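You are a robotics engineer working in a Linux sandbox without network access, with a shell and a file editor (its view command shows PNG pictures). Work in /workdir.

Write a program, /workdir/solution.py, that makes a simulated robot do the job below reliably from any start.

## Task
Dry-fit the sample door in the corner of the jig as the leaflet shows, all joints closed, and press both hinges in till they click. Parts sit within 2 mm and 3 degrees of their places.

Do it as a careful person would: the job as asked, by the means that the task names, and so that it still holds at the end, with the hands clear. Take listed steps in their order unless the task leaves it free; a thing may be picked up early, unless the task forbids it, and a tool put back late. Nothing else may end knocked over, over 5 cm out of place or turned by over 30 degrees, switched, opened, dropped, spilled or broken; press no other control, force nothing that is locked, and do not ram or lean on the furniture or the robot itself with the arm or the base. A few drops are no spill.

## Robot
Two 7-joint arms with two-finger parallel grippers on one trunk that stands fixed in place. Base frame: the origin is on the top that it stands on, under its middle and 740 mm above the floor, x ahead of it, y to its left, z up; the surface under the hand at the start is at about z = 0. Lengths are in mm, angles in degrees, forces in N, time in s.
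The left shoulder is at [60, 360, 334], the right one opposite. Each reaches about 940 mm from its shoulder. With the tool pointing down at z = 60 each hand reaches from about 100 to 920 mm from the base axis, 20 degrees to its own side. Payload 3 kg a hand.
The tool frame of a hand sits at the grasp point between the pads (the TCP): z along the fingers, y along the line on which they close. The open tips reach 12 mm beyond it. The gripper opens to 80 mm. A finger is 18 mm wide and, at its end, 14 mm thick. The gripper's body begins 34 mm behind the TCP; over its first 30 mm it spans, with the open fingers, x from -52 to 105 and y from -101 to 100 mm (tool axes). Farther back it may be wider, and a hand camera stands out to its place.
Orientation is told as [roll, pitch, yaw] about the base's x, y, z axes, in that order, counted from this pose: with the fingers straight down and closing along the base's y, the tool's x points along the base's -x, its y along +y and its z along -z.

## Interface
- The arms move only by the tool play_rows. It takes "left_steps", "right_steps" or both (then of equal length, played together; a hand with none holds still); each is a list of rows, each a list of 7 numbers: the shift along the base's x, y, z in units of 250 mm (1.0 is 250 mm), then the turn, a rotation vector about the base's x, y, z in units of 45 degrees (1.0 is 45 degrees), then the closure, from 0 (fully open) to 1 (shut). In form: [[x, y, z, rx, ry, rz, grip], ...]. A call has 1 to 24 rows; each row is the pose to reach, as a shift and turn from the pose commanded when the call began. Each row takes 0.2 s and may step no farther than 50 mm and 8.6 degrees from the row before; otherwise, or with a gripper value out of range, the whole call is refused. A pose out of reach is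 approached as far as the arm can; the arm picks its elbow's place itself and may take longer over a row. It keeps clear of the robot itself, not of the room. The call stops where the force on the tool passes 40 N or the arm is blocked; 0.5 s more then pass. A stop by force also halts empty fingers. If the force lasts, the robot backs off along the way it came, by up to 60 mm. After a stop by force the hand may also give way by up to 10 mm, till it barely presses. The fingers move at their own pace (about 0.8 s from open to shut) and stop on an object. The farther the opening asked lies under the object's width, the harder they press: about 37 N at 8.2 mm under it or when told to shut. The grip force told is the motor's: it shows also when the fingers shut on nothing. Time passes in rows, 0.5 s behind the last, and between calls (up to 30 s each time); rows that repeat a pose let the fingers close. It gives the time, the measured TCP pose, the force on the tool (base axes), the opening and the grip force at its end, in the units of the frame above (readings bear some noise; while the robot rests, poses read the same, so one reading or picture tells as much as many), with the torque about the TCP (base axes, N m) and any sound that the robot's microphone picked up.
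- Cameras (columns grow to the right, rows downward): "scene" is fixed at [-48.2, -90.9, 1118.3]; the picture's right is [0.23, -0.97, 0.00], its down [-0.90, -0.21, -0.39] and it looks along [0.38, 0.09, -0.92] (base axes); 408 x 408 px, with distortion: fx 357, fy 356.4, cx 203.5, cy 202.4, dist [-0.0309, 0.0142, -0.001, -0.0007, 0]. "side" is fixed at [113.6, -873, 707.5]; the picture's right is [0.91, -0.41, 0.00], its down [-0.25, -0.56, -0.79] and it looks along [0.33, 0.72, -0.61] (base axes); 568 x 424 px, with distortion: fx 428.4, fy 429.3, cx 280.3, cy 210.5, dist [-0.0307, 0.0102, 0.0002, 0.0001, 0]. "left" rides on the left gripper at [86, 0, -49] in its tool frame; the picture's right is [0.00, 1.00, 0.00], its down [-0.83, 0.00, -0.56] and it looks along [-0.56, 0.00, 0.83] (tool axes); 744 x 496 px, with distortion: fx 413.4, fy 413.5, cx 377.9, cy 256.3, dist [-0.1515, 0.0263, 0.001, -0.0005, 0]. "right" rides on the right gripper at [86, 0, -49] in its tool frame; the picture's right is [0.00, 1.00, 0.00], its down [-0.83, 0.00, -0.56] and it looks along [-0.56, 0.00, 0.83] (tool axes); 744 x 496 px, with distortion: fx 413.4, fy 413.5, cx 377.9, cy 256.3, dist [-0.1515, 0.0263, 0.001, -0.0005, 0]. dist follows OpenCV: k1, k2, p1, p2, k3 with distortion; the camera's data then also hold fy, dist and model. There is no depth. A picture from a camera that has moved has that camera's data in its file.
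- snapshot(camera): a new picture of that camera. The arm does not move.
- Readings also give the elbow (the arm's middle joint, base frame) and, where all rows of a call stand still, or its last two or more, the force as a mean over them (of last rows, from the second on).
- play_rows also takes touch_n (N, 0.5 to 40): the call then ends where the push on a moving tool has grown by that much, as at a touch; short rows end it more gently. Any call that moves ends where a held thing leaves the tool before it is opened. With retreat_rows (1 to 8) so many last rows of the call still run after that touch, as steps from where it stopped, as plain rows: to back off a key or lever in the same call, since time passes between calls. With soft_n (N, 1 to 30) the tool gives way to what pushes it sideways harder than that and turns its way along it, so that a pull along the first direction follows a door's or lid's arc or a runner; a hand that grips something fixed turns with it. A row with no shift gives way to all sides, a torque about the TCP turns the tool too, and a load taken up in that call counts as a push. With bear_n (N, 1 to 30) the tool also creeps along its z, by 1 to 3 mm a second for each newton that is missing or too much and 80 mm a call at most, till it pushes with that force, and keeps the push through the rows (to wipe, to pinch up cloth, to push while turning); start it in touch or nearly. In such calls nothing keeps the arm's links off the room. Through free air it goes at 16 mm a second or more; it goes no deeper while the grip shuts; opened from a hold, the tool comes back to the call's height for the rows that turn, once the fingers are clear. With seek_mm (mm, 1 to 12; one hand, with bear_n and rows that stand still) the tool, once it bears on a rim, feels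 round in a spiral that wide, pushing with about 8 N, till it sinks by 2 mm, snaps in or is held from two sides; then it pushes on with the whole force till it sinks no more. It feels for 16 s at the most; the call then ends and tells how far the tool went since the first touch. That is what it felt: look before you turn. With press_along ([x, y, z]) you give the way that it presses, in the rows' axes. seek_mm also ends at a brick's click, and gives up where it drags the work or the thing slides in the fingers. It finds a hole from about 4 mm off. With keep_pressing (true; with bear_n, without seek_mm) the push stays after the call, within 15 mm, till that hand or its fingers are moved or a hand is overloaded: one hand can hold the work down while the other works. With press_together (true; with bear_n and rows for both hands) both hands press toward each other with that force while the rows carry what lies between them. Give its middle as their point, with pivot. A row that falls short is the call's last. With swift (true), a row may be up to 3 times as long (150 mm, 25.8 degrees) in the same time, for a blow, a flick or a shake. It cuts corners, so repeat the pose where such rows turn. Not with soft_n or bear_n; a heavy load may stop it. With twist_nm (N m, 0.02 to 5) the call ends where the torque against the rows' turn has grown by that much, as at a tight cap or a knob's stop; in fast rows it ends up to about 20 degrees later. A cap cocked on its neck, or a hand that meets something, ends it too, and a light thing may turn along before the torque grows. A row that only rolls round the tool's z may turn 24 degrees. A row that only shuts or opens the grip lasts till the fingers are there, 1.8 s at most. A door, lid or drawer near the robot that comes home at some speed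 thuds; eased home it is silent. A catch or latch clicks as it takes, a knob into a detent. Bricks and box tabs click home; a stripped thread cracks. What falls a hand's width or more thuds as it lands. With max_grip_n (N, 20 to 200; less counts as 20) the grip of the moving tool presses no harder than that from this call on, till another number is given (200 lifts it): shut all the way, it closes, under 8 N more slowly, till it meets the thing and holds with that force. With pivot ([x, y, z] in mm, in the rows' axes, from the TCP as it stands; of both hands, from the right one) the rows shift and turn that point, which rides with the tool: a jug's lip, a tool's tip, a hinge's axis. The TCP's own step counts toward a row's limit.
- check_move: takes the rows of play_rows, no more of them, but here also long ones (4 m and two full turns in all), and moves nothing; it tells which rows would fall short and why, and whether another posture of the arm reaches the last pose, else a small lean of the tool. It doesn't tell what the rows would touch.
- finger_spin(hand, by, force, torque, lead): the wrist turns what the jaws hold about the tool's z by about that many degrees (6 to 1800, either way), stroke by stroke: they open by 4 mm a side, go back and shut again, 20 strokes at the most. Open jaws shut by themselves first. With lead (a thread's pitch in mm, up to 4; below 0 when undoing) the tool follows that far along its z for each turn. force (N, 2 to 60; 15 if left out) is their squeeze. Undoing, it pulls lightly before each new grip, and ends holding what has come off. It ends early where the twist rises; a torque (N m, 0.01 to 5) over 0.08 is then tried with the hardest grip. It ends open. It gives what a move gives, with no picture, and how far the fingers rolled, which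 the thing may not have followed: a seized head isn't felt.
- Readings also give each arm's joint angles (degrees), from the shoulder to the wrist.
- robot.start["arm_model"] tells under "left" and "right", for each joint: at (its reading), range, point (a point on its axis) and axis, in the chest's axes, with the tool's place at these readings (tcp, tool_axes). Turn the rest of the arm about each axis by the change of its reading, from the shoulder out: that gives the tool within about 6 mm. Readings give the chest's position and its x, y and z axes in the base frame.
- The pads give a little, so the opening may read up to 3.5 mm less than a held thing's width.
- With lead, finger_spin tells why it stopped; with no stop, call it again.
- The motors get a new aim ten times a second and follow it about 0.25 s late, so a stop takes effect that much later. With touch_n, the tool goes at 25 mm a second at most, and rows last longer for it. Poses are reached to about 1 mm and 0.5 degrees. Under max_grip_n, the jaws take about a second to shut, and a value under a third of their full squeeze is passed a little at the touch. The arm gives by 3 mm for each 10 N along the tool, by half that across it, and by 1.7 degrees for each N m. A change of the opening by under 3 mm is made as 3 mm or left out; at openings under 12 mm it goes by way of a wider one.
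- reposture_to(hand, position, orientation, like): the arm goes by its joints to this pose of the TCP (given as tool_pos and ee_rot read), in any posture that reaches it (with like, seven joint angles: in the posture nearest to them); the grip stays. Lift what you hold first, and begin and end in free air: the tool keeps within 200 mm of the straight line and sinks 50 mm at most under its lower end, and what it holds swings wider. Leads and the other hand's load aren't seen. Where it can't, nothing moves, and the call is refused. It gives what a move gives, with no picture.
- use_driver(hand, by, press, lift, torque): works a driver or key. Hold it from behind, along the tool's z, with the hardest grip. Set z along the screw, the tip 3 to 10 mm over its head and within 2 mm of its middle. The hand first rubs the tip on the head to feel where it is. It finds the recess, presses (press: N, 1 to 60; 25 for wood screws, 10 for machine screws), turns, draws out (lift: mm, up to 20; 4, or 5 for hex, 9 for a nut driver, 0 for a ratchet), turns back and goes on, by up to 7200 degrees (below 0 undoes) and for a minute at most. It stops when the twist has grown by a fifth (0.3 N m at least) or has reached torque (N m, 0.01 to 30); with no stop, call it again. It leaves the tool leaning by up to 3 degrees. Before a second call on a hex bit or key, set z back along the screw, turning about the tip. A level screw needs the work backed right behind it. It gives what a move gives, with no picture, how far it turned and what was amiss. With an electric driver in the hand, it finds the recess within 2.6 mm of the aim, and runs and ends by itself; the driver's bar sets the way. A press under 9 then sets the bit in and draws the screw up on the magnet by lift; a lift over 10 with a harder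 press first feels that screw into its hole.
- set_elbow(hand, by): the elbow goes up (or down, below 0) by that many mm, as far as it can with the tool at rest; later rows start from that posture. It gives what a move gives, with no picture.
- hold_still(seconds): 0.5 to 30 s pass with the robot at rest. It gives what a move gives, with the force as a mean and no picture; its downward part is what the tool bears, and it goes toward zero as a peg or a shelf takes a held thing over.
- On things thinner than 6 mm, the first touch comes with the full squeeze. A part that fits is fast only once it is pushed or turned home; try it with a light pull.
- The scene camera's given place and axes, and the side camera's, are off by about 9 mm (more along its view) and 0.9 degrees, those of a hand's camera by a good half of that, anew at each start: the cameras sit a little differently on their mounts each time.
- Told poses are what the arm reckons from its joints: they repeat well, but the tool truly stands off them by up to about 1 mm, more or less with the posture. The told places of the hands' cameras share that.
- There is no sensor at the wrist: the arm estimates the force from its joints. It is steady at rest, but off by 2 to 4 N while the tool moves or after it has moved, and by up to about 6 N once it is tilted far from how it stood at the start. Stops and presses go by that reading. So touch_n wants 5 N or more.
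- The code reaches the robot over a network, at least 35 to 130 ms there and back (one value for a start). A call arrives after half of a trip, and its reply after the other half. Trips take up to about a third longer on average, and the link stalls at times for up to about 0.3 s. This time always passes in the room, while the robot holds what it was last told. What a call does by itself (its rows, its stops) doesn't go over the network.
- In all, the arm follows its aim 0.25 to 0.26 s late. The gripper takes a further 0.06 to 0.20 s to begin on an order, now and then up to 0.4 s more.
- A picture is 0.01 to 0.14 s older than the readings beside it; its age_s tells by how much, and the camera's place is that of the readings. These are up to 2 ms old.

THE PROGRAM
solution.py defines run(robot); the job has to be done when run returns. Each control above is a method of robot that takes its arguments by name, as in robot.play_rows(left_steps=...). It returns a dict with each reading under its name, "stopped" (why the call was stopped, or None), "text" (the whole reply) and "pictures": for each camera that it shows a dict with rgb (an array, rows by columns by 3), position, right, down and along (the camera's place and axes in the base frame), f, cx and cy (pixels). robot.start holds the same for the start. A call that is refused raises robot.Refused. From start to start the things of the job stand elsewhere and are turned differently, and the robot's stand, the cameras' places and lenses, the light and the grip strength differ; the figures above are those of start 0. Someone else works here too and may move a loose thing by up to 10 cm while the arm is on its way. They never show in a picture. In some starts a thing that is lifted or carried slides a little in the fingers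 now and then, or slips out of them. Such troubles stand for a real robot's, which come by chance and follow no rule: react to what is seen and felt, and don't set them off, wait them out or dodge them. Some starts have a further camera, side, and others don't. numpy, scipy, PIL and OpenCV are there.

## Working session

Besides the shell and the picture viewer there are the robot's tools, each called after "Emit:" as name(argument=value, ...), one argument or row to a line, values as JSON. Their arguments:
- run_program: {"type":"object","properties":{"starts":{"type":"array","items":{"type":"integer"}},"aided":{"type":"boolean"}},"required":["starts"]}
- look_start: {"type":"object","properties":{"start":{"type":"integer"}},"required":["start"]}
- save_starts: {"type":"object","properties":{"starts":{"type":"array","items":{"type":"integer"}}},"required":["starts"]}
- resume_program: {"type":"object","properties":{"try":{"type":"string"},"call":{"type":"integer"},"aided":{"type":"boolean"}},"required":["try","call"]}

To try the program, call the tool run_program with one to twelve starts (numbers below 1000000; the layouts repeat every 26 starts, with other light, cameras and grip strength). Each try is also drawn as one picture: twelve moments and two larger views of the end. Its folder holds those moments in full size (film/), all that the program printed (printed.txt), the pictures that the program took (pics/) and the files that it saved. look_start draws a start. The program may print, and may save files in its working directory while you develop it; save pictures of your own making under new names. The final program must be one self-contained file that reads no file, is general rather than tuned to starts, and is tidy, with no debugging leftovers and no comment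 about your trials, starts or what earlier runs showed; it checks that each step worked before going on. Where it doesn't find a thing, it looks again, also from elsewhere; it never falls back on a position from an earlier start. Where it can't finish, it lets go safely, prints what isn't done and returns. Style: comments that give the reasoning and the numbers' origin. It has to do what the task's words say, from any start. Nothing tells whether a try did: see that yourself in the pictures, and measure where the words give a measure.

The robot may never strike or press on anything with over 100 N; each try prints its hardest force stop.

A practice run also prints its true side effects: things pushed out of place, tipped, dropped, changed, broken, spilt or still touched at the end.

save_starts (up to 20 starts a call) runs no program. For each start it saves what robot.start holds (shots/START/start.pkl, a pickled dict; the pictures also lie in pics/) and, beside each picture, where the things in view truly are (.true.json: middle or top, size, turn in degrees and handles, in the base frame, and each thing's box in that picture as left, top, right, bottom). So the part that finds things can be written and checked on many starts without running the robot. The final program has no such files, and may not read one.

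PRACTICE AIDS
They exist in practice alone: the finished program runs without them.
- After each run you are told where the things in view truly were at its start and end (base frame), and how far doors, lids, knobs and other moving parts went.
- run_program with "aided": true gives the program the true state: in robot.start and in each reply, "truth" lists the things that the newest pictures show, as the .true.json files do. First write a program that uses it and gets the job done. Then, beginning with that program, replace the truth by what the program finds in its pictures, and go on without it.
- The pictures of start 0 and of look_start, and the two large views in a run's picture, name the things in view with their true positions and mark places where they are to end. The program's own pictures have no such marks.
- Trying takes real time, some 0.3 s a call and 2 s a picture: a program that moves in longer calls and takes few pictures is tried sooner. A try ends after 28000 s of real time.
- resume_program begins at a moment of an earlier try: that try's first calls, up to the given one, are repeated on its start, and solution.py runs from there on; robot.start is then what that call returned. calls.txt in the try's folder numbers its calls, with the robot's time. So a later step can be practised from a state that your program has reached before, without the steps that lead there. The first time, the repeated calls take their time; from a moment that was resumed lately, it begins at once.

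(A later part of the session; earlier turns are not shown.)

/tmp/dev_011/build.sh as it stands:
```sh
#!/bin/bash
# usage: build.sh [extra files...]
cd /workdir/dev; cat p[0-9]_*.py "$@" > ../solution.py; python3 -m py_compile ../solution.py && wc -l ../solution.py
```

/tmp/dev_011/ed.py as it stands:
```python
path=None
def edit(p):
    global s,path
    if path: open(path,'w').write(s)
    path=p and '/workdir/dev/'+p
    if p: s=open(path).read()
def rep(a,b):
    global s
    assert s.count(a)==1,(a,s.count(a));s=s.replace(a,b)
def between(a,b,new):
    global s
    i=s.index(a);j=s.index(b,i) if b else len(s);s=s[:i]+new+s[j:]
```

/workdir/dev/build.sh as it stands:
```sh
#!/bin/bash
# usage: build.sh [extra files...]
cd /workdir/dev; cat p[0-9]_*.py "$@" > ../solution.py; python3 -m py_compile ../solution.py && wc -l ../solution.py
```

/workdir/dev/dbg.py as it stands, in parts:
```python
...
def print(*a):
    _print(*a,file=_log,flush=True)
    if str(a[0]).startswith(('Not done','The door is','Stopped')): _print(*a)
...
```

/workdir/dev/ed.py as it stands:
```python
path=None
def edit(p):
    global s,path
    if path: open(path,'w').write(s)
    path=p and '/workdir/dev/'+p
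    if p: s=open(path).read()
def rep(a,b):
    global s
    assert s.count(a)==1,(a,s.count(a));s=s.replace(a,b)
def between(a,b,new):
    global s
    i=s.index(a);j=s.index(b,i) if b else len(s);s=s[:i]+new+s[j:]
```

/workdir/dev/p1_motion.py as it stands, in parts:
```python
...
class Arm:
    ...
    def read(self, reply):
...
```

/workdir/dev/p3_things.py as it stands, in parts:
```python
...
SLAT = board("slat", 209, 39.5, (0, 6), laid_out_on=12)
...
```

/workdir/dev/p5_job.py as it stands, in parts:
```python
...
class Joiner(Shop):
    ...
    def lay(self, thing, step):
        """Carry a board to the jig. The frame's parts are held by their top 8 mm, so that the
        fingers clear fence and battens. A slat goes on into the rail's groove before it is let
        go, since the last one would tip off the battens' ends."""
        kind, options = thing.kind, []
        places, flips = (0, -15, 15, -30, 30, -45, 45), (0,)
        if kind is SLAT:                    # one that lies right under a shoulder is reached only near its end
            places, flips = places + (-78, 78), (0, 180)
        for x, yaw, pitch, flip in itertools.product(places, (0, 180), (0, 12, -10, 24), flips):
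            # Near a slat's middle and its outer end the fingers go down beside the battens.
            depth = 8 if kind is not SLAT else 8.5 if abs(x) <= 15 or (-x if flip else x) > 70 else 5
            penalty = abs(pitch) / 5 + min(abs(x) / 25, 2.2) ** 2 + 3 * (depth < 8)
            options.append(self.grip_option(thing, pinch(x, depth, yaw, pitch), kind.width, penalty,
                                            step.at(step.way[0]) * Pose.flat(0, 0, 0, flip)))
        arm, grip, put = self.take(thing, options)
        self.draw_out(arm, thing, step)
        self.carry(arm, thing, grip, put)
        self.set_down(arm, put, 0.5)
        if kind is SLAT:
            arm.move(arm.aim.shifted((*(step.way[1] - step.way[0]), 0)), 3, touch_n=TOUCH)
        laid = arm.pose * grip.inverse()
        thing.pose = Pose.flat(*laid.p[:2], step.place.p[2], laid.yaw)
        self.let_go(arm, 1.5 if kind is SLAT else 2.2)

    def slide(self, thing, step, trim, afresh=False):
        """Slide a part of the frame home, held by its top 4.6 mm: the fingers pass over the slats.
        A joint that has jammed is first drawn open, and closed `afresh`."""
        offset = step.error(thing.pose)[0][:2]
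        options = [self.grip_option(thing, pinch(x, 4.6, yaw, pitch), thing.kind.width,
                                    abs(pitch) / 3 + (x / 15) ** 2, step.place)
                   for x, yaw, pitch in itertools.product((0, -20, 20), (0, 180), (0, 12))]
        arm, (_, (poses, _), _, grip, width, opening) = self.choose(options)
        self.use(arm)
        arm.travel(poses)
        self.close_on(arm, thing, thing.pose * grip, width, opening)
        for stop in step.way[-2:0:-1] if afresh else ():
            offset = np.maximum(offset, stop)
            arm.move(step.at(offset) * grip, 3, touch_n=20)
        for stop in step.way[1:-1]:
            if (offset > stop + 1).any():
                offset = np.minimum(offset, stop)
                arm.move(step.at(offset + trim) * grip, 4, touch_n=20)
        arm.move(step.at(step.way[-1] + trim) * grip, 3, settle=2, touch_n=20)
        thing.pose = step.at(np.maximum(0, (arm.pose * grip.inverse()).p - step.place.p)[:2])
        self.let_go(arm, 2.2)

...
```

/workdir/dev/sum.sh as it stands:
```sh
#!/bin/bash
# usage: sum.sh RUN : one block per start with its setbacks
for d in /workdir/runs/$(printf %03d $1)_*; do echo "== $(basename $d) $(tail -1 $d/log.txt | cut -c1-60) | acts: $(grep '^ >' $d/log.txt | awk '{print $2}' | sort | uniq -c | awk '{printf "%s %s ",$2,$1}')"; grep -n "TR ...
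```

```bash
cd /workdir; ls runs | grep -i "start14\|start18"; grep -n "return np.minimum(own\|out\[ok\] = " dev/old16/p1*; for d in runs/*start14; do echo $d; grep -n "found rail\|rail offset\|TROUBLE" $d/log.txt | head -20; done; grep -h "REFUSED\|^own" runs/019_start60/log.txt | cut -c1-170 | head -50
```

```text
006_start14
212:        return np.minimum(own, rest), np.minimum(room.min(1), table.min(1))
224:            out[ok] = np.where((own > 5) & (room > 3), cost, np.inf)
runs/006_start14
own 20 -45 180 24 75 [-81, -13, 153, 161, 154, -27, -201] ([0, 0, 0, -180, 60], [7, 0, 70, -66, 33]) REFUSED
own 20 -78 180 24 75 [-82, -14, 158, 157, 159, -30, -201] ([0, 0, 0, -180, 60], [7, 0, 70, -66, 33]) REFUSED
own 20 78 0 0 75 [-86, 9, 95, 164, 151, -19, -81] ([1, 0, 62, 0, 62], [7, 0, 0, -235, 48]) REFUSED
own 20 78 180 0 75 [-86, 9, 95, 164, 151, -19, 99] ([1, 0, 62, 0, 62], [7, 0, 0, -235, 48]) REFUSED
own 21 45 180 -10 30 [-50, 18, 56, 162, 152, -13, 95] ([0, 0, 0, -270, 80], [7, 0, 70, -66, 33]) REFUSED
own 22 -78 0 -10 30 [-126, -13, -157, 167, 128, -15, 11] ([0, 0, 0, -270, 80], [7, 0, -70, -66, 33]) REFUSED
own 22 45 0 12 30 [-55, 21, 59, 162, 150, -14, -85] ([0, 0, 0, -270, 80], [7, 0, -70, -66, 33]) REFUSED
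own 23 60 180 0 30 [-7, 10, 21, 164, 153, -8, 103] ([0, 0, 0, -270, 80], [7, 0, 70, -66, 33]) REFUSED
own 23 60 0 0 30 [-7, 10, 21, 164, 153, -8, -77] ([0, 0, 0, -270, 80], [7, 0, -70, -66, 33]) REFUSED
own 23 -78 180 12 30 [-128, -14, -154, 167, 125, -17, -165] ([0, 0, 0, -270, 80], [7, 0, 70, -66, 33]) REFUSED
own 24 60 0 -10 75 [-18, -2, 48, 168, 148, -16, -57] ([0, 0, 0, -180, 60], [7, 0, -70, -66, 33]) REFUSED
own 25 78 180 12 30 [-110, -15, 136, 165, 158, -4, 111] ([1, 0, 62, 0, 62], [7, 0, 0, -235, 48]) REFUSED
own 25 45 180 -10 75 [-84, 19, 90, 164, 153, -22, 95] ([1, 0, 62, 0, 62], [7, 0, 0, -235, 48]) REFUSED
own 27 78 0 -10 30 [-118, -13, 141, 165, 155, -4, -69] ([0, 0, 0, -270, 80], [7, 0, -70, -66, 33]) REFUSED
own 29 45 0 24 30 [-79, 47, 73, 161, 124, -31, -69] ([0, 0, 0, -270, 80], [7, 0, -70, -66, 33]) REFUSED
own 30 -78 180 24 30 [-117, -23, -160, 160, 130, -28, -165] ([0, 0, 0, -270, 80], [7, 0, 70, -66, 33]) REFUSED
own 30 -78 0 -10 75 [-3, 8, 75, 165, 142, -24, -9] ([0, 0, 0, -180, 60], [7, 0, -70, -66, 33]) REFUSED
own 30 60 180 -10 30 [-54, 20, 57, 161, 148, -14, 95] ([0, 0, 0, -270, 80], [7, 0, 70, -66, 33]) REFUSED
own 30 45 0 12 75 [-83, 21, 87, 163, 154, -23, -89] ([1, 0, 62, 0, 62], [7, 0, 0, -235, 48]) REFUSED
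own 31 -78 180 12 75 [-148, -5, -141, 163, 149, -24, -197] ([0, 0, 0, -180, 60], [7, 0, 70, -66, 33]) REFUSED
own 31 60 0 12 30 [-60, 23, 62, 161, 143, -16, -81] ([0, 0, 0, -270, 80], [7, 0, -70, -66, 33]) REFUSED
own 34 78 0 0 30 [-13, 10, 22, 163, 152, -9, -81] ([0, 0, 0, -270, 80], [7, 0, -70, -66, 33]) ok   got33 every row is in reach
own 34 78 180 0 30 [-13, 10, 22, 163, 152, -9, 99] ([0, 0, 0, -270, 80], [7, 0, 70, -66, 33]) ok   got34 every row is in reach
own 34 60 180 -10 75 [-84, 20, 87, 162, 153, -23, 91] ([1, 0, 62, 0, 62], [7, 0, 0, -235, 48]) REFUSED
own 35 78 0 -10 75 [-25, -2, 49, 168, 147, -15, -61] ([0, 0, 0, -180, 60], [7, 0, -70, -66, 33]) REFUSED
own 40 60 0 12 75 [-84, 21, 84, 161, 154, -24, -93] ([0, 0, 0, -180, 60], [7, 0, -70, -66, 33]) REFUSED
own 42 78 180 -10 30 [-59, 21, 57, 160, 145, -16, 95] ([0, 0, 0, -270, 80], [7, 0, 70, -66, 33]) ok   got42 every row is in reach
own 43 78 0 12 30 [-69, 28, 69, 162, 129, -20, -69] ([0, 0, 0, -270, 80], [7, 0, -70, -66, 33]) ok   got43 every row is in reach
own 47 78 180 -10 75 [-85, 20, 83, 160, 152, -25, 87] ([1, 0, 62, 0, 62], [7, 0, 0, -235, 48]) ok   got46 every row is in reach
own 51 78 0 12 75 [-87, 26, 85, 161, 144, -28, -85] ([1, 0, 62, 0, 62], [7, 0, 0, -235, 48]) ok   got51 every row is in reachgrep: runs/006_start14/log.txt: No such file or directory
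```

```bash
cd /workdir; cat > /tmp/e7.py <<'EOF'
exec(open('/workdir/dev/ed.py').read())
edit('p5_job.py')
between('''        places, flips = (0,''','''            # Near a slat's''','''        end = 78 if kind is SLAT else 60    # a board right under a shoulder is reached only near its end
        for x, yaw, pitch, flip in itertools.product((0, -15, 15, -30, 30, -45, 45, -end, end), (0, 180),
                                                     (0, 12, -10, 24, 34), (0, 180) if kind is SLAT else (0,)):
''')
rep('''itertools.product((0, -20, 20), (0, 180), (0, 12))]''','''itertools.product((0, -20, 20, -45, 45), (0, 180), (0, 12, 24))]''')
edit(None)
EOF
python3 /tmp/e7.py; cat >> /tmp/dr.py <<'EOF'
print(' '.join(log))
EOF
(OMP_NUM_THREADS=1 python3 /tmp/dr.py 14 > /tmp/o1 2>&1 &); OMP_NUM_THREADS=1 python3 /tmp/dr.py 18 2>&1| sed 's/np.float64//g' | cut -c1-420; sleep 8; sed 's/np.float64//g' /tmp/o1 | cut -c1-420
```

```text
OK
ch3:l3 ch3:l2 ch3:l1 ch3:l1 ch3:l7 ch3:l3 ch3:l2 ch3:r3 ch3:r2 ch3:r3 ch3:r8 ch3:r1 ch3:r1 ch3:r2 ch3:r8 ch3:l2 ch3:l1 ch3:r1 ch3:r1 ch3:l1 ch3:r1 g3 ch3:r1 ch3:r1 ch3:r1 ch3:r5 ch3:l1 ch3:l5 g2 ch3:l1 ch3:r1 ch3:r1 ch3:r5 ch3:r0 ch3:r1 g2 ch3:r1 ch3:r0 ch3:r1 ch3:r5 ch3:r1 ch3:l1 g2 ch3:l1 ch3:l0 ch3:l1 ch3:l5 ch3:r0 ch3:l2 g2 ch3:l1 ch3:l0 ch3:l1 ch3:l5 ch3:r1 ch3:l10 g3 ch3:l1 ch3:l3 ch3:l1 ch3:l5 ch3:l1 ch3:l6 g2
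OK
ch3:l3 ch3:l2 ch3:l2 ch3:l1 ch3:l12 ch3:l2 ch3:l3 ch3:r3 ch3:r2 ch3:r3 ch3:r2 ch3:r1 ch3:r1 ch3:r1 ch3:l7 ch3:l1 ch3:l1 ch3:r2 ch3:r2 ch3:l1 ch3:l7 g2 ch3:l1 ch3:l1 ch3:l1 ch3:l5 ch3:l1 ch3:l6 g3 ch3:l1 ch3:r1 ch3:r1 ch3:r5 ch3:r1 ch3:r6 g1 ch3:r1 ch3:r1 ch3:r1 ch3:r5 ch3:r1 ch3:l1 g1 ch3:l1 ch3:l1 ch3:l1 ch3:l5 ch3:r1 ch3:l1 g1 ch3:l1 ch3:r0 ch3:r1 ch3:r5 ch3:r2 ch3:l5 g2 ch3:l1 ch3:r0 ch3:r1 ch3:r5 ch3:l1 ch3:l30 g
```

```bash
cd /workdir; dev/build.sh dbg.py
```

```text
1904 ../solution.py
```

Emit:
run_program(
  starts=[66,70,81,86],
)

```text
start 66: the program ran to its end; ended at 1064 s after 761 calls; force stops 0; side effects: none; picture: runs/020_start66/film.png
truly, at the start (base frame, mm): bored stile middle [375.0, 348.0, 10.0], turned 1.0 degrees; door rail middle [172.0, 493.0, 10.0], turned 135.0 degrees; door rail middle [603.0, 524.0, 10.0], turned -2.0 degrees; plain stile middle [425.0, 426.0, 10.0], turned 0.0 degrees; beaded slat middle [213.0, -218.0, 15.0], turned -104.0 degrees; beaded slat middle [280.0, -237.0, 15.0], turned -105.0 degrees; beaded slat middle [348.0, -253.0, 15.0], turned -104.0 degrees; beaded slat middle [415.0, -273.0, 15.0], turned -105.0 degrees; cup hinge middle [606.0, -175.0, 9.0], turned 87.0 degrees; cup hinge middle [545.0, -278.0, 9.0], turned 83.0 degrees; leaflet middle [650.0, 102.0, 133.0], turned -89.0 degrees; moisture meter power button middle [895.0, 30.0, 191.0], slid to -0.0 (shut 0.0, open 3.0); battery pack middle [930.0, -280.0, 297.0], turned -130.0 degrees; palm sander switch middle [898.0, -318.0, 223.0], turned to -0.0 degrees (shut 0.0, open 50.0); moisture meter middle [926.0, 30.0, 174.0], turned 0.0 degrees; palm sander middle [957.0, -247.0, 221.0], turned -130.0 degrees
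truly, at the end (base frame, mm): bored stile middle [472.0, 107.0, 22.0], turned -90.0 degrees; door rail middle [372.0, -18.0, 22.0], turned -180.0 degrees; door rail middle [372.0, 231.0, 22.0], turned 0.0 degrees; plain stile middle [272.0, 107.0, 22.0], turned 90.0 degrees; beaded slat middle [313.0, 106.0, 21.0], turned 90.0 degrees; beaded slat middle [353.0, 107.0, 21.0], turned -90.0 degrees; beaded slat middle [393.0, 107.0, 21.0], turned -90.0 degrees; beaded slat middle [433.0, 107.0, 21.0], turned -90.0 degrees; cup hinge middle [479.0, 17.0, 61.0], turned -90.0 degrees; cup hinge middle [479.0, 197.0, 61.0], turned -90.0 degrees; leg mount middle [387.0, -552.0, 28.0], turned 0.0 degrees; leg mount middle [273.0, -552.0, 28.0], turned 0.0 degrees; leg mount middle [387.0, -472.0, 28.0], turned 0.0 degrees; leg mount middle [273.0, -472.0, 28.0], turned 0.0 degrees; drilled board middle [330.0, -512.0, 10.0], turned -90.0 degrees; toe kick clip middle [495.0, -553.0, 14.0], turned -82.0 degrees
truly, parts that move: moisture meter power button slides from 0 (shut) to 3 (open) mm: -0 at the start, -0 to -0 on the way, -0 at the end; palm sander switch turns from 0 (shut) to 50 (open) degrees: -0 at the start, -0 to -0 on the way, -0 at the end; line laser switch turns from 0 (shut) to 50 (open) degrees: -0 at the start, -0 to -0 on the way, -0 at the end; sander pad turns from 0 (shut) to 360 (open) degrees: -0 at the start, -0 to -0 on the way, -0 at the end; laser measure read button slides from 0 (shut) to 3 (open) mm: -0 at the start, -0 to -0 on the way, -0 at the end
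The door is closed and both hinges have clicked in.

start 70: the program ran to its end; ended at 989 s after 652 calls; force stops 1, the hardest at 40 N; side effects: none; picture: runs/020_start70/film.png
truly, at the start (base frame, mm): bored stile middle [319.0, 240.0, 10.0], turned -176.0 degrees; door rail middle [272.0, 460.0, 10.0], turned 4.0 degrees; door rail middle [591.0, 367.0, 10.0], turned 103.0 degrees; plain stile middle [350.0, 351.0, 10.0], turned 8.0 degrees; beaded slat middle [220.0, -335.0, 15.0], turned -93.0 degrees; beaded slat middle [290.0, -342.0, 15.0], turned -94.0 degrees; beaded slat middle [360.0, -344.0, 15.0], turned -93.0 degrees; beaded slat middle [429.0, -351.0, 15.0], turned -94.0 degrees; cup hinge middle [597.0, -423.0, 9.0], turned -102.0 degrees; cup hinge middle [656.0, -305.0, 9.0], turned -105.0 degrees; leaflet middle [641.0, -17.0, 133.0], turned -92.0 degrees; slat rest middle [325.0, -342.0, 6.0], turned -94.0 degrees; toe kick clip middle [495.0, -571.0, 14.0], turned -96.0 degrees; line laser middle [920.0, 35.0, 211.0], turned -90.0 degrees; leg mount middle [387.0, -572.0, 28.0], turned 0.0 degrees; moisture meter power button middle [895.0, -70.0, 191.0], slid to -0.0 (shut 0.0, open 3.0)
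truly, at the end (base frame, mm): bored stile middle [472.0, 6.0, 22.0], turned -90.0 degrees; door rail middle [372.0, -117.0, 22.0], turned -180.0 degrees; door rail middle [372.0, 131.0, 22.0], turned 0.0 degrees; plain stile middle [272.0, 7.0, 22.0], turned 90.0 degrees; beaded slat middle [313.0, 6.0, 21.0], turned 90.0 degrees; beaded slat middle [353.0, 8.0, 21.0], turned -90.0 degrees; beaded slat middle [393.0, 8.0, 21.0], turned -90.0 degrees; beaded slat middle [433.0, 7.0, 21.0], turned -90.0 degrees; cup hinge middle [479.0, 96.0, 61.0], turned -90.0 degrees; cup hinge middle [479.0, -84.0, 61.0], turned -90.0 degrees; leg mount middle [387.0, -572.0, 28.0], turned 0.0 degrees; leg mount middle [273.0, -572.0, 28.0], turned 0.0 degrees; leg mount middle [387.0, -652.0, 28.0], turned 0.0 degrees; leg mount middle [273.0, -652.0, 28.0], turned 0.0 degrees; drilled board middle [330.0, -612.0, 10.0], turned -90.0 degrees; toe kick clip middle [495.0, -571.0, 14.0], turned -96.0 degrees
truly, parts that move: moisture meter power button slides from 0 (shut) to 3 (open) mm: -0 at the start, -0 to -0 on the way, -0 at the end; sander pad turns from 0 (shut) to 360 (open) degrees: -0 at the start, -0 to -0 on the way, -0 at the end
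The door is closed and both hinges have clicked in.

start 81: the program ran to its end; ended at 942 s after 649 calls; force stops 0; side effects: none; picture: runs/020_start81/film.png
truly, at the start (base frame, mm): bored stile middle [356.0, 350.0, 10.0], turned -1.0 degrees; door rail middle [286.0, 544.0, 10.0], turned 4.0 degrees; door rail middle [497.0, 540.0, 10.0], turned -2.0 degrees; plain stile middle [367.0, 447.0, 10.0], turned -3.0 degrees; beaded slat middle [198.0, -204.0, 15.0], turned -106.0 degrees; beaded slat middle [265.0, -225.0, 15.0], turned -107.0 degrees; beaded slat middle [333.0, -243.0, 15.0], turned -106.0 degrees; beaded slat middle [400.0, -264.0, 15.0], turned -107.0 degrees; cup hinge middle [514.0, -256.0, 9.0], turned -44.0 degrees; cup hinge middle [687.0, -136.0, 9.0], turned -104.0 degrees; leaflet middle [642.0, 150.0, 133.0], turned -90.0 degrees; slat rest middle [299.0, -233.0, 6.0], turned -106.0 degrees; line laser switch middle [915.0, 140.0, 273.0], turned to -0.0 degrees (shut 0.0, open 50.0); line laser middle [920.0, 135.0, 211.0], turned -90.0 degrees; moisture meter power button middle [895.0, 30.0, 191.0], slid to -0.0 (shut 0.0, open 3.0); battery pack middle [930.0, -280.0, 297.0], turned -130.0 degrees
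truly, at the end (base frame, mm): bored stile middle [472.0, 107.0, 22.0], turned -90.0 degrees; door rail middle [372.0, -17.0, 22.0], turned -180.0 degrees; door rail middle [372.0, 231.0, 22.0], turned 0.0 degrees; plain stile middle [272.0, 107.0, 22.0], turned 90.0 degrees; beaded slat middle [313.0, 108.0, 21.0], turned 90.0 degrees; beaded slat middle [353.0, 107.0, 21.0], turned -90.0 degrees; beaded slat middle [393.0, 107.0, 21.0], turned -90.0 degrees; beaded slat middle [434.0, 107.0, 21.0], turned -90.0 degrees; cup hinge middle [479.0, 197.0, 61.0], turned -89.0 degrees; cup hinge middle [479.0, 17.0, 61.0], turned -90.0 degrees; leg mount middle [387.0, -552.0, 28.0], turned 0.0 degrees; leg mount middle [273.0, -552.0, 28.0], turned 0.0 degrees; leg mount middle [387.0, -472.0, 28.0], turned 0.0 degrees; leg mount middle [273.0, -472.0, 28.0], turned 0.0 degrees; drilled board middle [330.0, -512.0, 10.0], turned -90.0 degrees; toe kick clip middle [495.0, -552.0, 14.0], turned -82.0 degrees
truly, parts that move: line laser switch turns from 0 (shut) to 50 (open) degrees: -0 at the start, -0 to -0 on the way, -0 at the end; moisture meter power button slides from 0 (shut) to 3 (open) mm: -0 at the start, -0 to -0 on the way, -0 at the end; sander pad turns from 0 (shut) to 360 (open) degrees: -0 at the start, -0 to -0 on the way, -0 at the end
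The door is closed and both hinges have clicked in.

start 86: the program ran to its end; ended at 1049 s after 751 calls; force stops 0; side effects: none; picture: runs/020_start86/film.png
truly, at the start (base frame, mm): bored stile middle [370.0, 356.0, 10.0], turned 3.0 degrees; door rail middle [227.0, 545.0, 10.0], turned -175.0 degrees; door rail middle [454.0, 522.0, 10.0], turned 0.0 degrees; plain stile middle [377.0, 438.0, 10.0], turned 0.0 degrees; beaded slat middle [216.0, -297.0, 15.0], turned -63.0 degrees; beaded slat middle [279.0, -267.0, 15.0], turned -64.0 degrees; beaded slat middle [341.0, -233.0, 15.0], turned -63.0 degrees; beaded slat middle [404.0, -204.0, 15.0], turned -64.0 degrees; cup hinge middle [670.0, -181.0, 9.0], turned -119.0 degrees; cup hinge middle [619.0, -309.0, 9.0], turned 41.0 degrees; palm sander switch middle [899.0, -317.0, 223.0], turned to -0.0 degrees (shut 0.0, open 50.0); leaflet middle [654.0, 103.0, 133.0], turned -90.0 degrees; battery pack middle [930.0, -280.0, 297.0], turned -130.0 degrees; slat rest middle [310.0, -249.0, 6.0], turned -63.0 degrees; palm sander middle [957.0, -247.0, 221.0], turned -130.0 degrees; sander pad middle [930.0, -280.0, 166.0], turned to -0.0 degrees (shut 0.0, open 360.0)
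truly, at the end (base frame, mm): bored stile middle [470.0, 96.0, 22.0], turned -89.0 degrees; door rail middle [350.0, -42.0, 25.0], turned 179.0 degrees; door rail middle [362.0, 225.0, 22.0], turned 2.0 degrees; plain stile middle [377.0, 438.0, 10.0], turned 0.0 degrees; beaded slat middle [286.0, 96.0, 18.0], turned -84.0 degrees; beaded slat middle [337.0, 89.0, 27.0], turned -81.0 degrees; beaded slat middle [391.0, 92.0, 21.0], turned -89.0 degrees; beaded slat middle [432.0, 95.0, 21.0], turned -89.0 degrees; cup hinge middle [670.0, -181.0, 9.0], turned -119.0 degrees; cup hinge middle [619.0, -309.0, 9.0], turned 41.0 degrees; leg mount middle [273.0, -552.0, 28.0], turned 0.0 degrees; leg mount middle [387.0, -552.0, 28.0], turned 0.0 degrees; leg mount middle [273.0, -472.0, 28.0], turned 0.0 degrees; leg mount middle [387.0, -472.0, 28.0], turned 0.0 degrees; drilled board middle [330.0, -512.0, 10.0], turned -90.0 degrees; toe kick clip middle [495.0, -552.0, 14.0], turned -82.0 degrees
truly, parts that move: palm sander switch turns from 0 (shut) to 50 (open) degrees: -0 at the start, -0 to -0 on the way, -0 at the end; sander pad turns from 0 (shut) to 360 (open) degrees: -0 at the start, -0 to -0 on the way, -0 at the end; line laser switch turns from 0 (shut) to 50 (open) degrees: -0 at the start, -0 to -0 on the way, -0 at the end; moisture meter power button slides from 0 (shut) to 3 (open) mm: -0 at the start, -0 to -0 on the way, -0 at the end
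Stopped: no arm reaches there.
Not done: second rail, plain stile, first hinge, second hinge, a last look that shows all joints closed
```

```bash
cd /workdir; dev/sum.sh 20 12; grep -n "REFUSED\|glide" runs/020_*/log.txt | cut -c1-150 | head -40
```

```text
== 020_start66 The door is closed and both hinges have clicked in. | acts: lay 12 press_in 2 push 4 search 2 slide 8 stage 2 stand_up 2 
73:  TROUBLE the left arm finds no way to [258. 164. 104.]
88:  TROUBLE the plain stile is not where it was
97:  TROUBLE the plain stile is not where it was
t1060 REVIEW (-1.2 0.7 -0.0) (0.0 -0.3 0.0) (0.0 0.0 0.0) (0.0 0.0 0.0) (0.0 0.0 0.0) (0.0 0.0 0.0) (-0.0 1.3 -0.0) (0.2 0.3 -0.2)
== 020_start70 The door is closed and both hinges have clicked in. | acts: lay 8 press_in 2 push 5 search 2 slide 5 stage 3 stand_up 2 
111:  TROUBLE the right hand was stopped near [-179.  502.   81.]: stopped in row 2 (right hand): the force on
t983 REVIEW (0.2 1.1 0.1) (-0.0 0.3 0.0) (0.0 0.0 0.0) (0.0 0.0 0.0) (0.0 0.0 0.0) (0.0 0.0 0.0) (0.0 0.5 -0.0) (0.7 0.4 -0.1)
== 020_start81 The door is closed and both hinges have clicked in. | acts: lay 9 press_in 2 push 4 slide 4 stage 2 stand_up 2 
t937 REVIEW (-0.8 0.7 -0.1) (0.0 0.1 0.1) (0.0 0.0 0.0) (0.0 0.0 0.0) (0.0 0.0 0.0) (0.0 0.0 0.0) (0.0 0.5 -0.1) (0.1 0.3 0.1)
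== 020_start86 Not done: second rail, plain stile, first hinge, second hing | acts: lay 21 push 4 search 6 slide 3 take_out 3 
53:  TROUBLE the left arm finds no way to [320. 488.  99.]
60:  TROUBLE the left arm finds no way to [319. 487.  99.]
66:  TROUBLE the left arm finds no way to [320. 487.  99.]
70:  TROUBLE the fingers met something on their way down
96:  TROUBLE the fingers met something on their way down
108:  TROUBLE the fingers met something on their way down
114:  TROUBLE the right arm was stopped: stopped (right hand): the held thing left the tool; the commanded pos
125:  TROUBLE something is in the way where a part is to be set down
142:  TROUBLE something is in the way where a part is to be set down
168:  TROUBLE the second rail could not be fitted
174:  TROUBLE no arm reaches there
186:  TROUBLE no arm reaches there
t571 REVIEW (0.2 -0.1 0.0) (0.1 -0.2 0.1) (-0.0 1.4 0.1) (-0.6 -0.2 0.4) (0.0 -0.9 0.2) (0.0 1.1 0.2)
runs/020_start66/log.txt:56:  glide cost inf
runs/020_start66/log.txt:66:  glide cost 14.5
runs/020_start66/log.txt:67:  REFUSED [-33, 35, 79, 146, 128, -31, -17] own 82 room 138
runs/020_start66/log.txt:68:  REFUSED [30, 7, 22, 145, -89, -8, -60] own 108 room 176
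runs/020_start66/log.txt:69:  REFUSED [26, 8, 19, 147, -85, -8, -63] own 103 room 161
runs/020_start66/log.txt:70:  REFUSED [29, 11, -5, 152, -91, -15, -62] own 83 room 121
runs/020_start66/log.txt:71:  REFUSED [30, 8, 11, 149, -87, -10, -59] own 96 room 149
runs/020_start66/log.txt:72:  REFUSED [11, 4, 11, 158, -92, -6, -52] own 59 room 125
runs/020_start66/log.txt:138:  glide cost inf
runs/020_start70/log.txt:59:  glide cost 22.4
runs/020_start70/log.txt:60:  REFUSED [77, -4, -78, 149, -101, 3, -27] own 53 room 102
runs/020_start70/log.txt:61:  REFUSED [51, 24, -21, 126, -68, -10, 46] own 132 room 54
runs/020_start70/log.txt:62:  REFUSED [52, 23, -16, 132, -67, -1, 40] own 119 room 86
runs/020_start70/log.txt:63:  REFUSED [55, 22, -6, 131, -48, 8, 50] own 98 room 109
runs/020_start70/log.txt:118:  glide cost inf
runs/020_start81/log.txt:60:  glide cost 9.0
runs/020_start81/log.txt:72:  glide cost inf
runs/020_start81/log.txt:102:  glide cost inf
runs/020_start86/log.txt:48:  REFUSED [37, 34, 38, 122, -108, 22, -77] own 23 room 107
runs/020_start86/log.txt:49:  REFUSED [37, 34, 38, 122, -108, 22, -77] own 23 room 107
runs/020_start86/log.txt:50:  REFUSED [83, 29, -12, 118, -107, 1, -61] own 11 room 107
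runs/020_start86/log.txt:51:  REFUSED [18, 48, 59, 124, -113, 37, -85] own 23 room 107
runs/020_start86/log.txt:52:  REFUSED [18, 48, 59, 124, -113, 37, -85] own 23 room 107
runs/020_start86/log.txt:56:  REFUSED [8, 65, 71, 126, -119, 52, -93] own 24 room 107
runs/020_start86/log.txt:57:  REFUSED [8, 65, 71, 126, -119, 52, -93] own 24 room 107
runs/020_start86/log.txt:58:  REFUSED [82, 29, -11, 118, -108, 1, -61] own 13 room 107
runs/020_start86/log.txt:59:  REFUSED [2, 82, 78, 128, -126, 65, -101] own 24 room 107
runs/020_start86/log.txt:63:  REFUSED [50, 30, 24, 121, -107, 15, -73] own 23 room 107
runs/020_start86/log.txt:64:  REFUSED [50, 30, 24, 121, -107, 15, -73] own 23 room 107
runs/020_start86/log.txt:65:  REFUSED [2, 82, 78, 128, -126, 65, -101] own 23 room 107
runs/020_start86/log.txt:73:  glide cost 12.8
runs/020_start86/log.txt:82:  glide cost 20.2
runs/020_start86/log.txt:83:  REFUSED [71, -7, -76, 150, -104, 6, -79] own 53 room 103
```

```bash
cd /workdir; sed -n '/slat 4/,$p' runs/020_start86/log.txt | cut -c1-230 | head -120
```

```text
t406 slat 4 offset [94.81, 404.48, -6.6] yaw 27.44  t0.0
 > lay
  REFUSED [37, 34, 38, 122, -108, 22, -77] own 23 room 107
  REFUSED [37, 34, 38, 122, -108, 22, -77] own 23 room 107
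  REFUSED [83, 29, -12, 118, -107, 1, -61] own 11 room 107
  REFUSED [18, 48, 59, 124, -113, 37, -85] own 23 room 107
  REFUSED [18, 48, 59, 124, -113, 37, -85] own 23 room 107
  TROUBLE the left arm finds no way to [320. 488.  99.]
t430 slat 4 offset [94.2, 403.43, -6.6] yaw 27.38  t0.0
 > lay
  REFUSED [8, 65, 71, 126, -119, 52, -93] own 24 room 107
  REFUSED [8, 65, 71, 126, -119, 52, -93] own 24 room 107
  REFUSED [82, 29, -11, 118, -108, 1, -61] own 13 room 107
  REFUSED [2, 82, 78, 128, -126, 65, -101] own 24 room 107
  TROUBLE the left arm finds no way to [319. 487.  99.]
t462 slat 4 offset [94.82, 404.29, -6.6] yaw 27.37  t0.0
 > lay
  REFUSED [50, 30, 24, 121, -107, 15, -73] own 23 room 107
  REFUSED [50, 30, 24, 121, -107, 15, -73] own 23 room 107
  REFUSED [2, 82, 78, 128, -126, 65, -101] own 23 room 107
  TROUBLE the left arm finds no way to [320. 487.  99.]
t486 slat 4 offset [94.72, 404.19, -6.6] yaw 27.40  t0.0
 > lay
  move r t500 aim [247.5 625.6  23.8] d [-0.6 -0.2  0. ] F [-1.4 -0.4  2.4] gap 48.1 J [-52, 27, 54, 163, 117, -13, -55] stopped in row 3 (right hand): the force on the tool changed by as much as  
  TROUBLE the fingers met something on their way down
t513 slat 4 offset [94.47, 404.39, -6.6] yaw 27.40  t0.0
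 > lay
  glide cost 12.8
  best measure [53] [209.3 152.3  24.6] y90.0 t0.0 moved [ 0.4 -1.   0. ] s0.60 w0.00 k0.90
t554 slat 4 offset [20.27, -0.08, 0.0] yaw 0.02  t0.0
 > push 0 [0. 0.]
t565 slat 4 offset [-0.21, 0.99, 0.0] yaw 0.25  t0.0
t571 REVIEW (0.2 -0.1 0.0) (0.1 -0.2 0.1) (-0.0 1.4 0.1) (-0.6 -0.2 0.4) (0.0 -0.9 0.2) (0.0 1.1 0.2)
 groove rail [ 275.5 -283.2   19. ] y4.9 t0.0 True
t586 second rail offset [146.96, -559.71, -12.0] yaw 4.91  t0.0
 > lay
  glide cost 20.2
  REFUSED [71, -7, -76, 150, -104, 6, -79] own 53 room 103
t627 second rail offset [22.56, 25.33, 0.0] yaw -0.12  t0.0
 > slide [0. 0.] False
  best measure [60] [131.1 276.6  31. ] y-0.3 t0.0 moved [ 2.6 -0.2  0. ] s0.63 w0.00 k0.52
  fit measure [60] [131.7 276.8  30.1] y0.2 t2.2 moved [ 0.5  0.2 -0.9] s0.63 w0.00 k2.71 
 > search
  best measure [63] [177.3 275.7  31. ] y-0.5 t0.0 moved [-0.5 -0.4  0. ] s0.80 w0.48 k0.45
  fit measure [63] [177.2 276.3  31.4] y-0.2 t0.2 moved [-0.1  0.5  0.4] s0.80 w0.48 k0.62 
  side not seen -1
 groove rail [177.9 276.2  31. ] y-0.4 t0.0 False
t666 second rail offset [49.37, -0.33, 0.0] yaw -0.44  t0.0
 > lay
  move l t676 aim [164.2 276.6  37.9] d [-0.3  0.3  0. ] F [-0.9 -0.8  1.6] gap 65.0 J [62, 23, -11, 143, -38, 8, -91] stopped in row 2 (left hand): the force on the tool changed by as much as w 
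  TROUBLE the fingers met something on their way down
  best measure [67] [177.3 275.6  31. ] y-0.4 t0.0 moved [-0.7 -0.6  0. ] s0.77 w0.40 k0.35
  fit measure [67] [177.3 275.7  31.1] y-0.4 t0.2 moved [0.  0.1 0.1] s0.77 w0.40 k0.80 
  side not seen 1
  side not seen -1
 groove rail [177.9 276.2  31. ] y-0.5 t0.0 False
t696 second rail offset [49.45, -0.28, 0.0] yaw -0.45  t0.0
 > lay
 groove rail [152.2 301.8  31. ] y179.4 t0.0 False
t731 second rail offset [23.75, 25.32, 0.0] yaw 179.39  t0.0
 > lay
  move l t740 aim [122.5 302.1  44.7] d [0.2 0.3 0. ] F [-0.4  0.1  1.6] gap 64.4 J [54, 26, -4, 136, -36, 13, -96] stopped in row 2 (left hand): the force on the tool changed by as much as w 
  TROUBLE the fingers met something on their way down
  best measure [75] [152.1 301.9  31. ] y179.3 t0.0 moved [-0.3 -0.2  0. ] s0.83 w0.53 k0.45
  fit measure [75] [152.1 301.7  30.9] y179.3 t0.1 moved [-0.  -0.1 -0.1] s0.83 w0.53 k1.24 
 groove rail [152.4 302.1  31. ] y179.2 t0.0 False
t763 second rail offset [23.87, 25.56, 0.0] yaw 179.21  t0.0
 > lay
  TROUBLE the right arm was stopped: stopped (right hand): the held thing left the tool; the commanded pose is now the measured one
  move r t786 aim [138.3 302.5  52.3] d [-0.5 -0.8  0. ] F [-0.2 -1.4  4.2] gap 0.0 J [31, 18, 12, 148, -14, 14, -111] stopped in row 17 (right hand): the force on the tool changed by as much as 
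  best measure [78] [158.7 298.2  48.3] y176.5 t0.8 moved [ 6.2 -0.2  0. ] s0.28 w0.12 k0.65
  best measure [79] [157.  298.4  43.2] y-178.7 t11.7 moved [-0.1 -1.6  0. ] s0.77 w0.44 k0.46
  best measure [80] [156.3 304.7  43.2] y178.5 t11.7 moved [-0.8  4.7  0. ] s0.64 w0.05 k1.11
  fit measure [80] [156.2 303.7  41.8] y179.1 t6.4 moved [-0.1 -1.  -1.4] s0.85 w0.50 k4.29 
 groove rail [157.1 300.1  43.2] y0.7 t11.7 False
t804 second rail offset [28.61, 23.56, 12.15] yaw 0.70 t11.7
 > lay
  best measure [81] [157.5 300.3  43.2] y0.5 t11.7 moved [0.4 0.2 0. ] s0.51 w0.00 k0.43
  move r t825 aim [151.5 301.5  48. ] d [ 0.  -0.7  0. ] F [ 0.4 -2.2  2.9] gap 56.4 J [58, 18, -8, 149, 11, 13, 40] stopped in row 4 (right hand): the force on the tool changed by as much as  
  TROUBLE something is in the way where a part is to be set down
  move r t826 aim [151.5 301.5  46.5] d [-0.7 -0.8  0. ] F [ 0.3 -1.6  5.6] gap 56.4 J [57, 18, -7, 149, 11, 12, 40] stopped in row 4 (right hand): the force on the tool changed by as much as  
  best measure [82] [155.1 299.3  42.5] y-0.0 t0.8 moved [ 4.3 -1.4  0. ] s0.59 w0.11 k0.61
  fit measure [82] [155.6 301.7  42.7] y0.4 t12.4 moved [0.5 2.4 0.2] s0.91 w0.43 k1.39 
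 > search
  best measure [84] [153.4 304.1  31. ] y0.5 t0.0 moved [1.1 0.8 0. ] s0.80 w0.00 k0.76
  best measure [85] [151.7 308.7  34.4] y-0.0 t0.2 moved [-0.5  4.8  0. ] s0.59 w0.00 k0.96
  fit measure [85] [156.9 298.9  45.1] y-4.9 t6.5 moved [ 5.2 -9.7 10.6] s0.69 w0.06 k1.91 
  side not seen -1
  best measure [86] [152.4 299.9  34.4] y-0.2 t0.2 moved [ 0.1 -3.9  0. ] s0.60 w0.13 k0.68
  fit measure [86] [152.3 299.   33.6] y-0.3 t1.5 moved [-0.1 -1.  -0.8] s0.64 w0.13 k1.29 
  side not seen 1
 groove rail [152.2 303.8  34.4] y0.4 t0.2 False
t848 second rail offset [23.74, 27.34, 3.41] yaw 0.39  t0.2
 > lay
  best measure [87] [151.7 302.4  34.4] y0.1 t0.2 moved [-0.5 -1.5  0. ] s0.68 w0.43 k0.96
  move r t869 aim [166.5 301.5  44.5] d [ 0.3 -0.2  0. ] F [ 0.6 -1.4  1.5] gap 56.2 J [34, 18, 11, 150, -17, 12, -118] stopped in row 4 (right hand): the force on the tool changed by as much as  
  TROUBLE something is in the way where a part is to be set down
  move r t870 aim [166.5 301.5  44.2] d [ 0.1 -0.1  0. ] F [ 0.1 -2.1  0.1] gap 56.2 J [34, 18, 11, 151, -17, 12, -118] stopped in row 3 (right hand): the force on the tool changed by as much as  
  best measure [88] [155.6 300.   40.2] y-1.7 t0.2 moved [ 4.  -1.4  0. ] s0.63 w0.00 k0.77
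  best measure [89] [154.  302.8  34.4] y-1.9 t6.5 moved [-0.1 -0.3  0. ] s0.71 w0.23 k0.46
  fit measure [89] [153.9 302.8  34.4] y-1.8 t6.5 moved [-0.1 -0.1 -0.1] s0.71 w0.23 k0.98 
  side not seen 1
  best measure [90] [154.1 303.7  34.4] y-1.5 t6.5 moved [0.  0.5 0. ] s0.93 w0.50 k0.25
 groove rail [154.1 303.1  34.4] y-1.6 t6.5 True
t894 second rail offset [25.6, 26.65, 3.44] yaw -1.64  t6.5
 > lay
  move r t911 aim [166.5 301.5  41.9] d [ 0.3 -0.3  0. ] F [-0.2 -2.1  0.5] gap 56.4 J [53, 18, -3, 151, 4, 11, -134] stopped in row 4 (right hand): the force on the tool changed by as much as  
  best measure [92] [151.9 302.   31. ] y-0.8 t0.0 moved [0.  0.8 0. ] s0.65 w0.29 k0.81
t918 second rail offset [23.43, 27.04, 3.08] yaw -0.92  t6.6
 > lay
  move r t940 aim [166.5 301.5  41.4] d [ 0.  -0.1  0. ] F [ 0.2 -1.2  1.1] gap 56.4 J [47, 18, 2, 151, -2, 11, 51] stopped in row 4 (right hand): the force on the tool changed by as much as  
  best measure [94] [152.6 302.4  31. ] y-1.5 t0.0 moved [1. 1. 0.] s0.48 w0.03 k0.85
t946 second rail offset [24.43, 26.09, 2.92] yaw -1.38  t6.4
 > lay
  move r t968 aim [181.5 301.5  40.7] d [ 0.1 -0.6  0. ] F [-0.7 -2.1 -0.1] gap 56.4 J [60, 18, -6, 152, 11, 10, 43] stopped in row 4 (right hand): the force on the tool changed by as much as  
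  best measure [96] [151. 304.  31.] y-1.1 t0.0 moved [-0.7  3.   0. ] s0.83 w0.17 k1.11
  fit measure [96] [151.4 303.8  34.4] y-1.1 t0.5 moved [ 0.4 -0.2  3.4] s0.88 w0.42 k2.12 
 > search
  best measure [98] [151.1 302.1  31. ] y-1.2 t0.0 moved [0.2 0.2 0. ] s0.54 w0.07 k0.85
t980 second rail offset [23.18, 25.78, 3.24] yaw -1.25  t6.5
```

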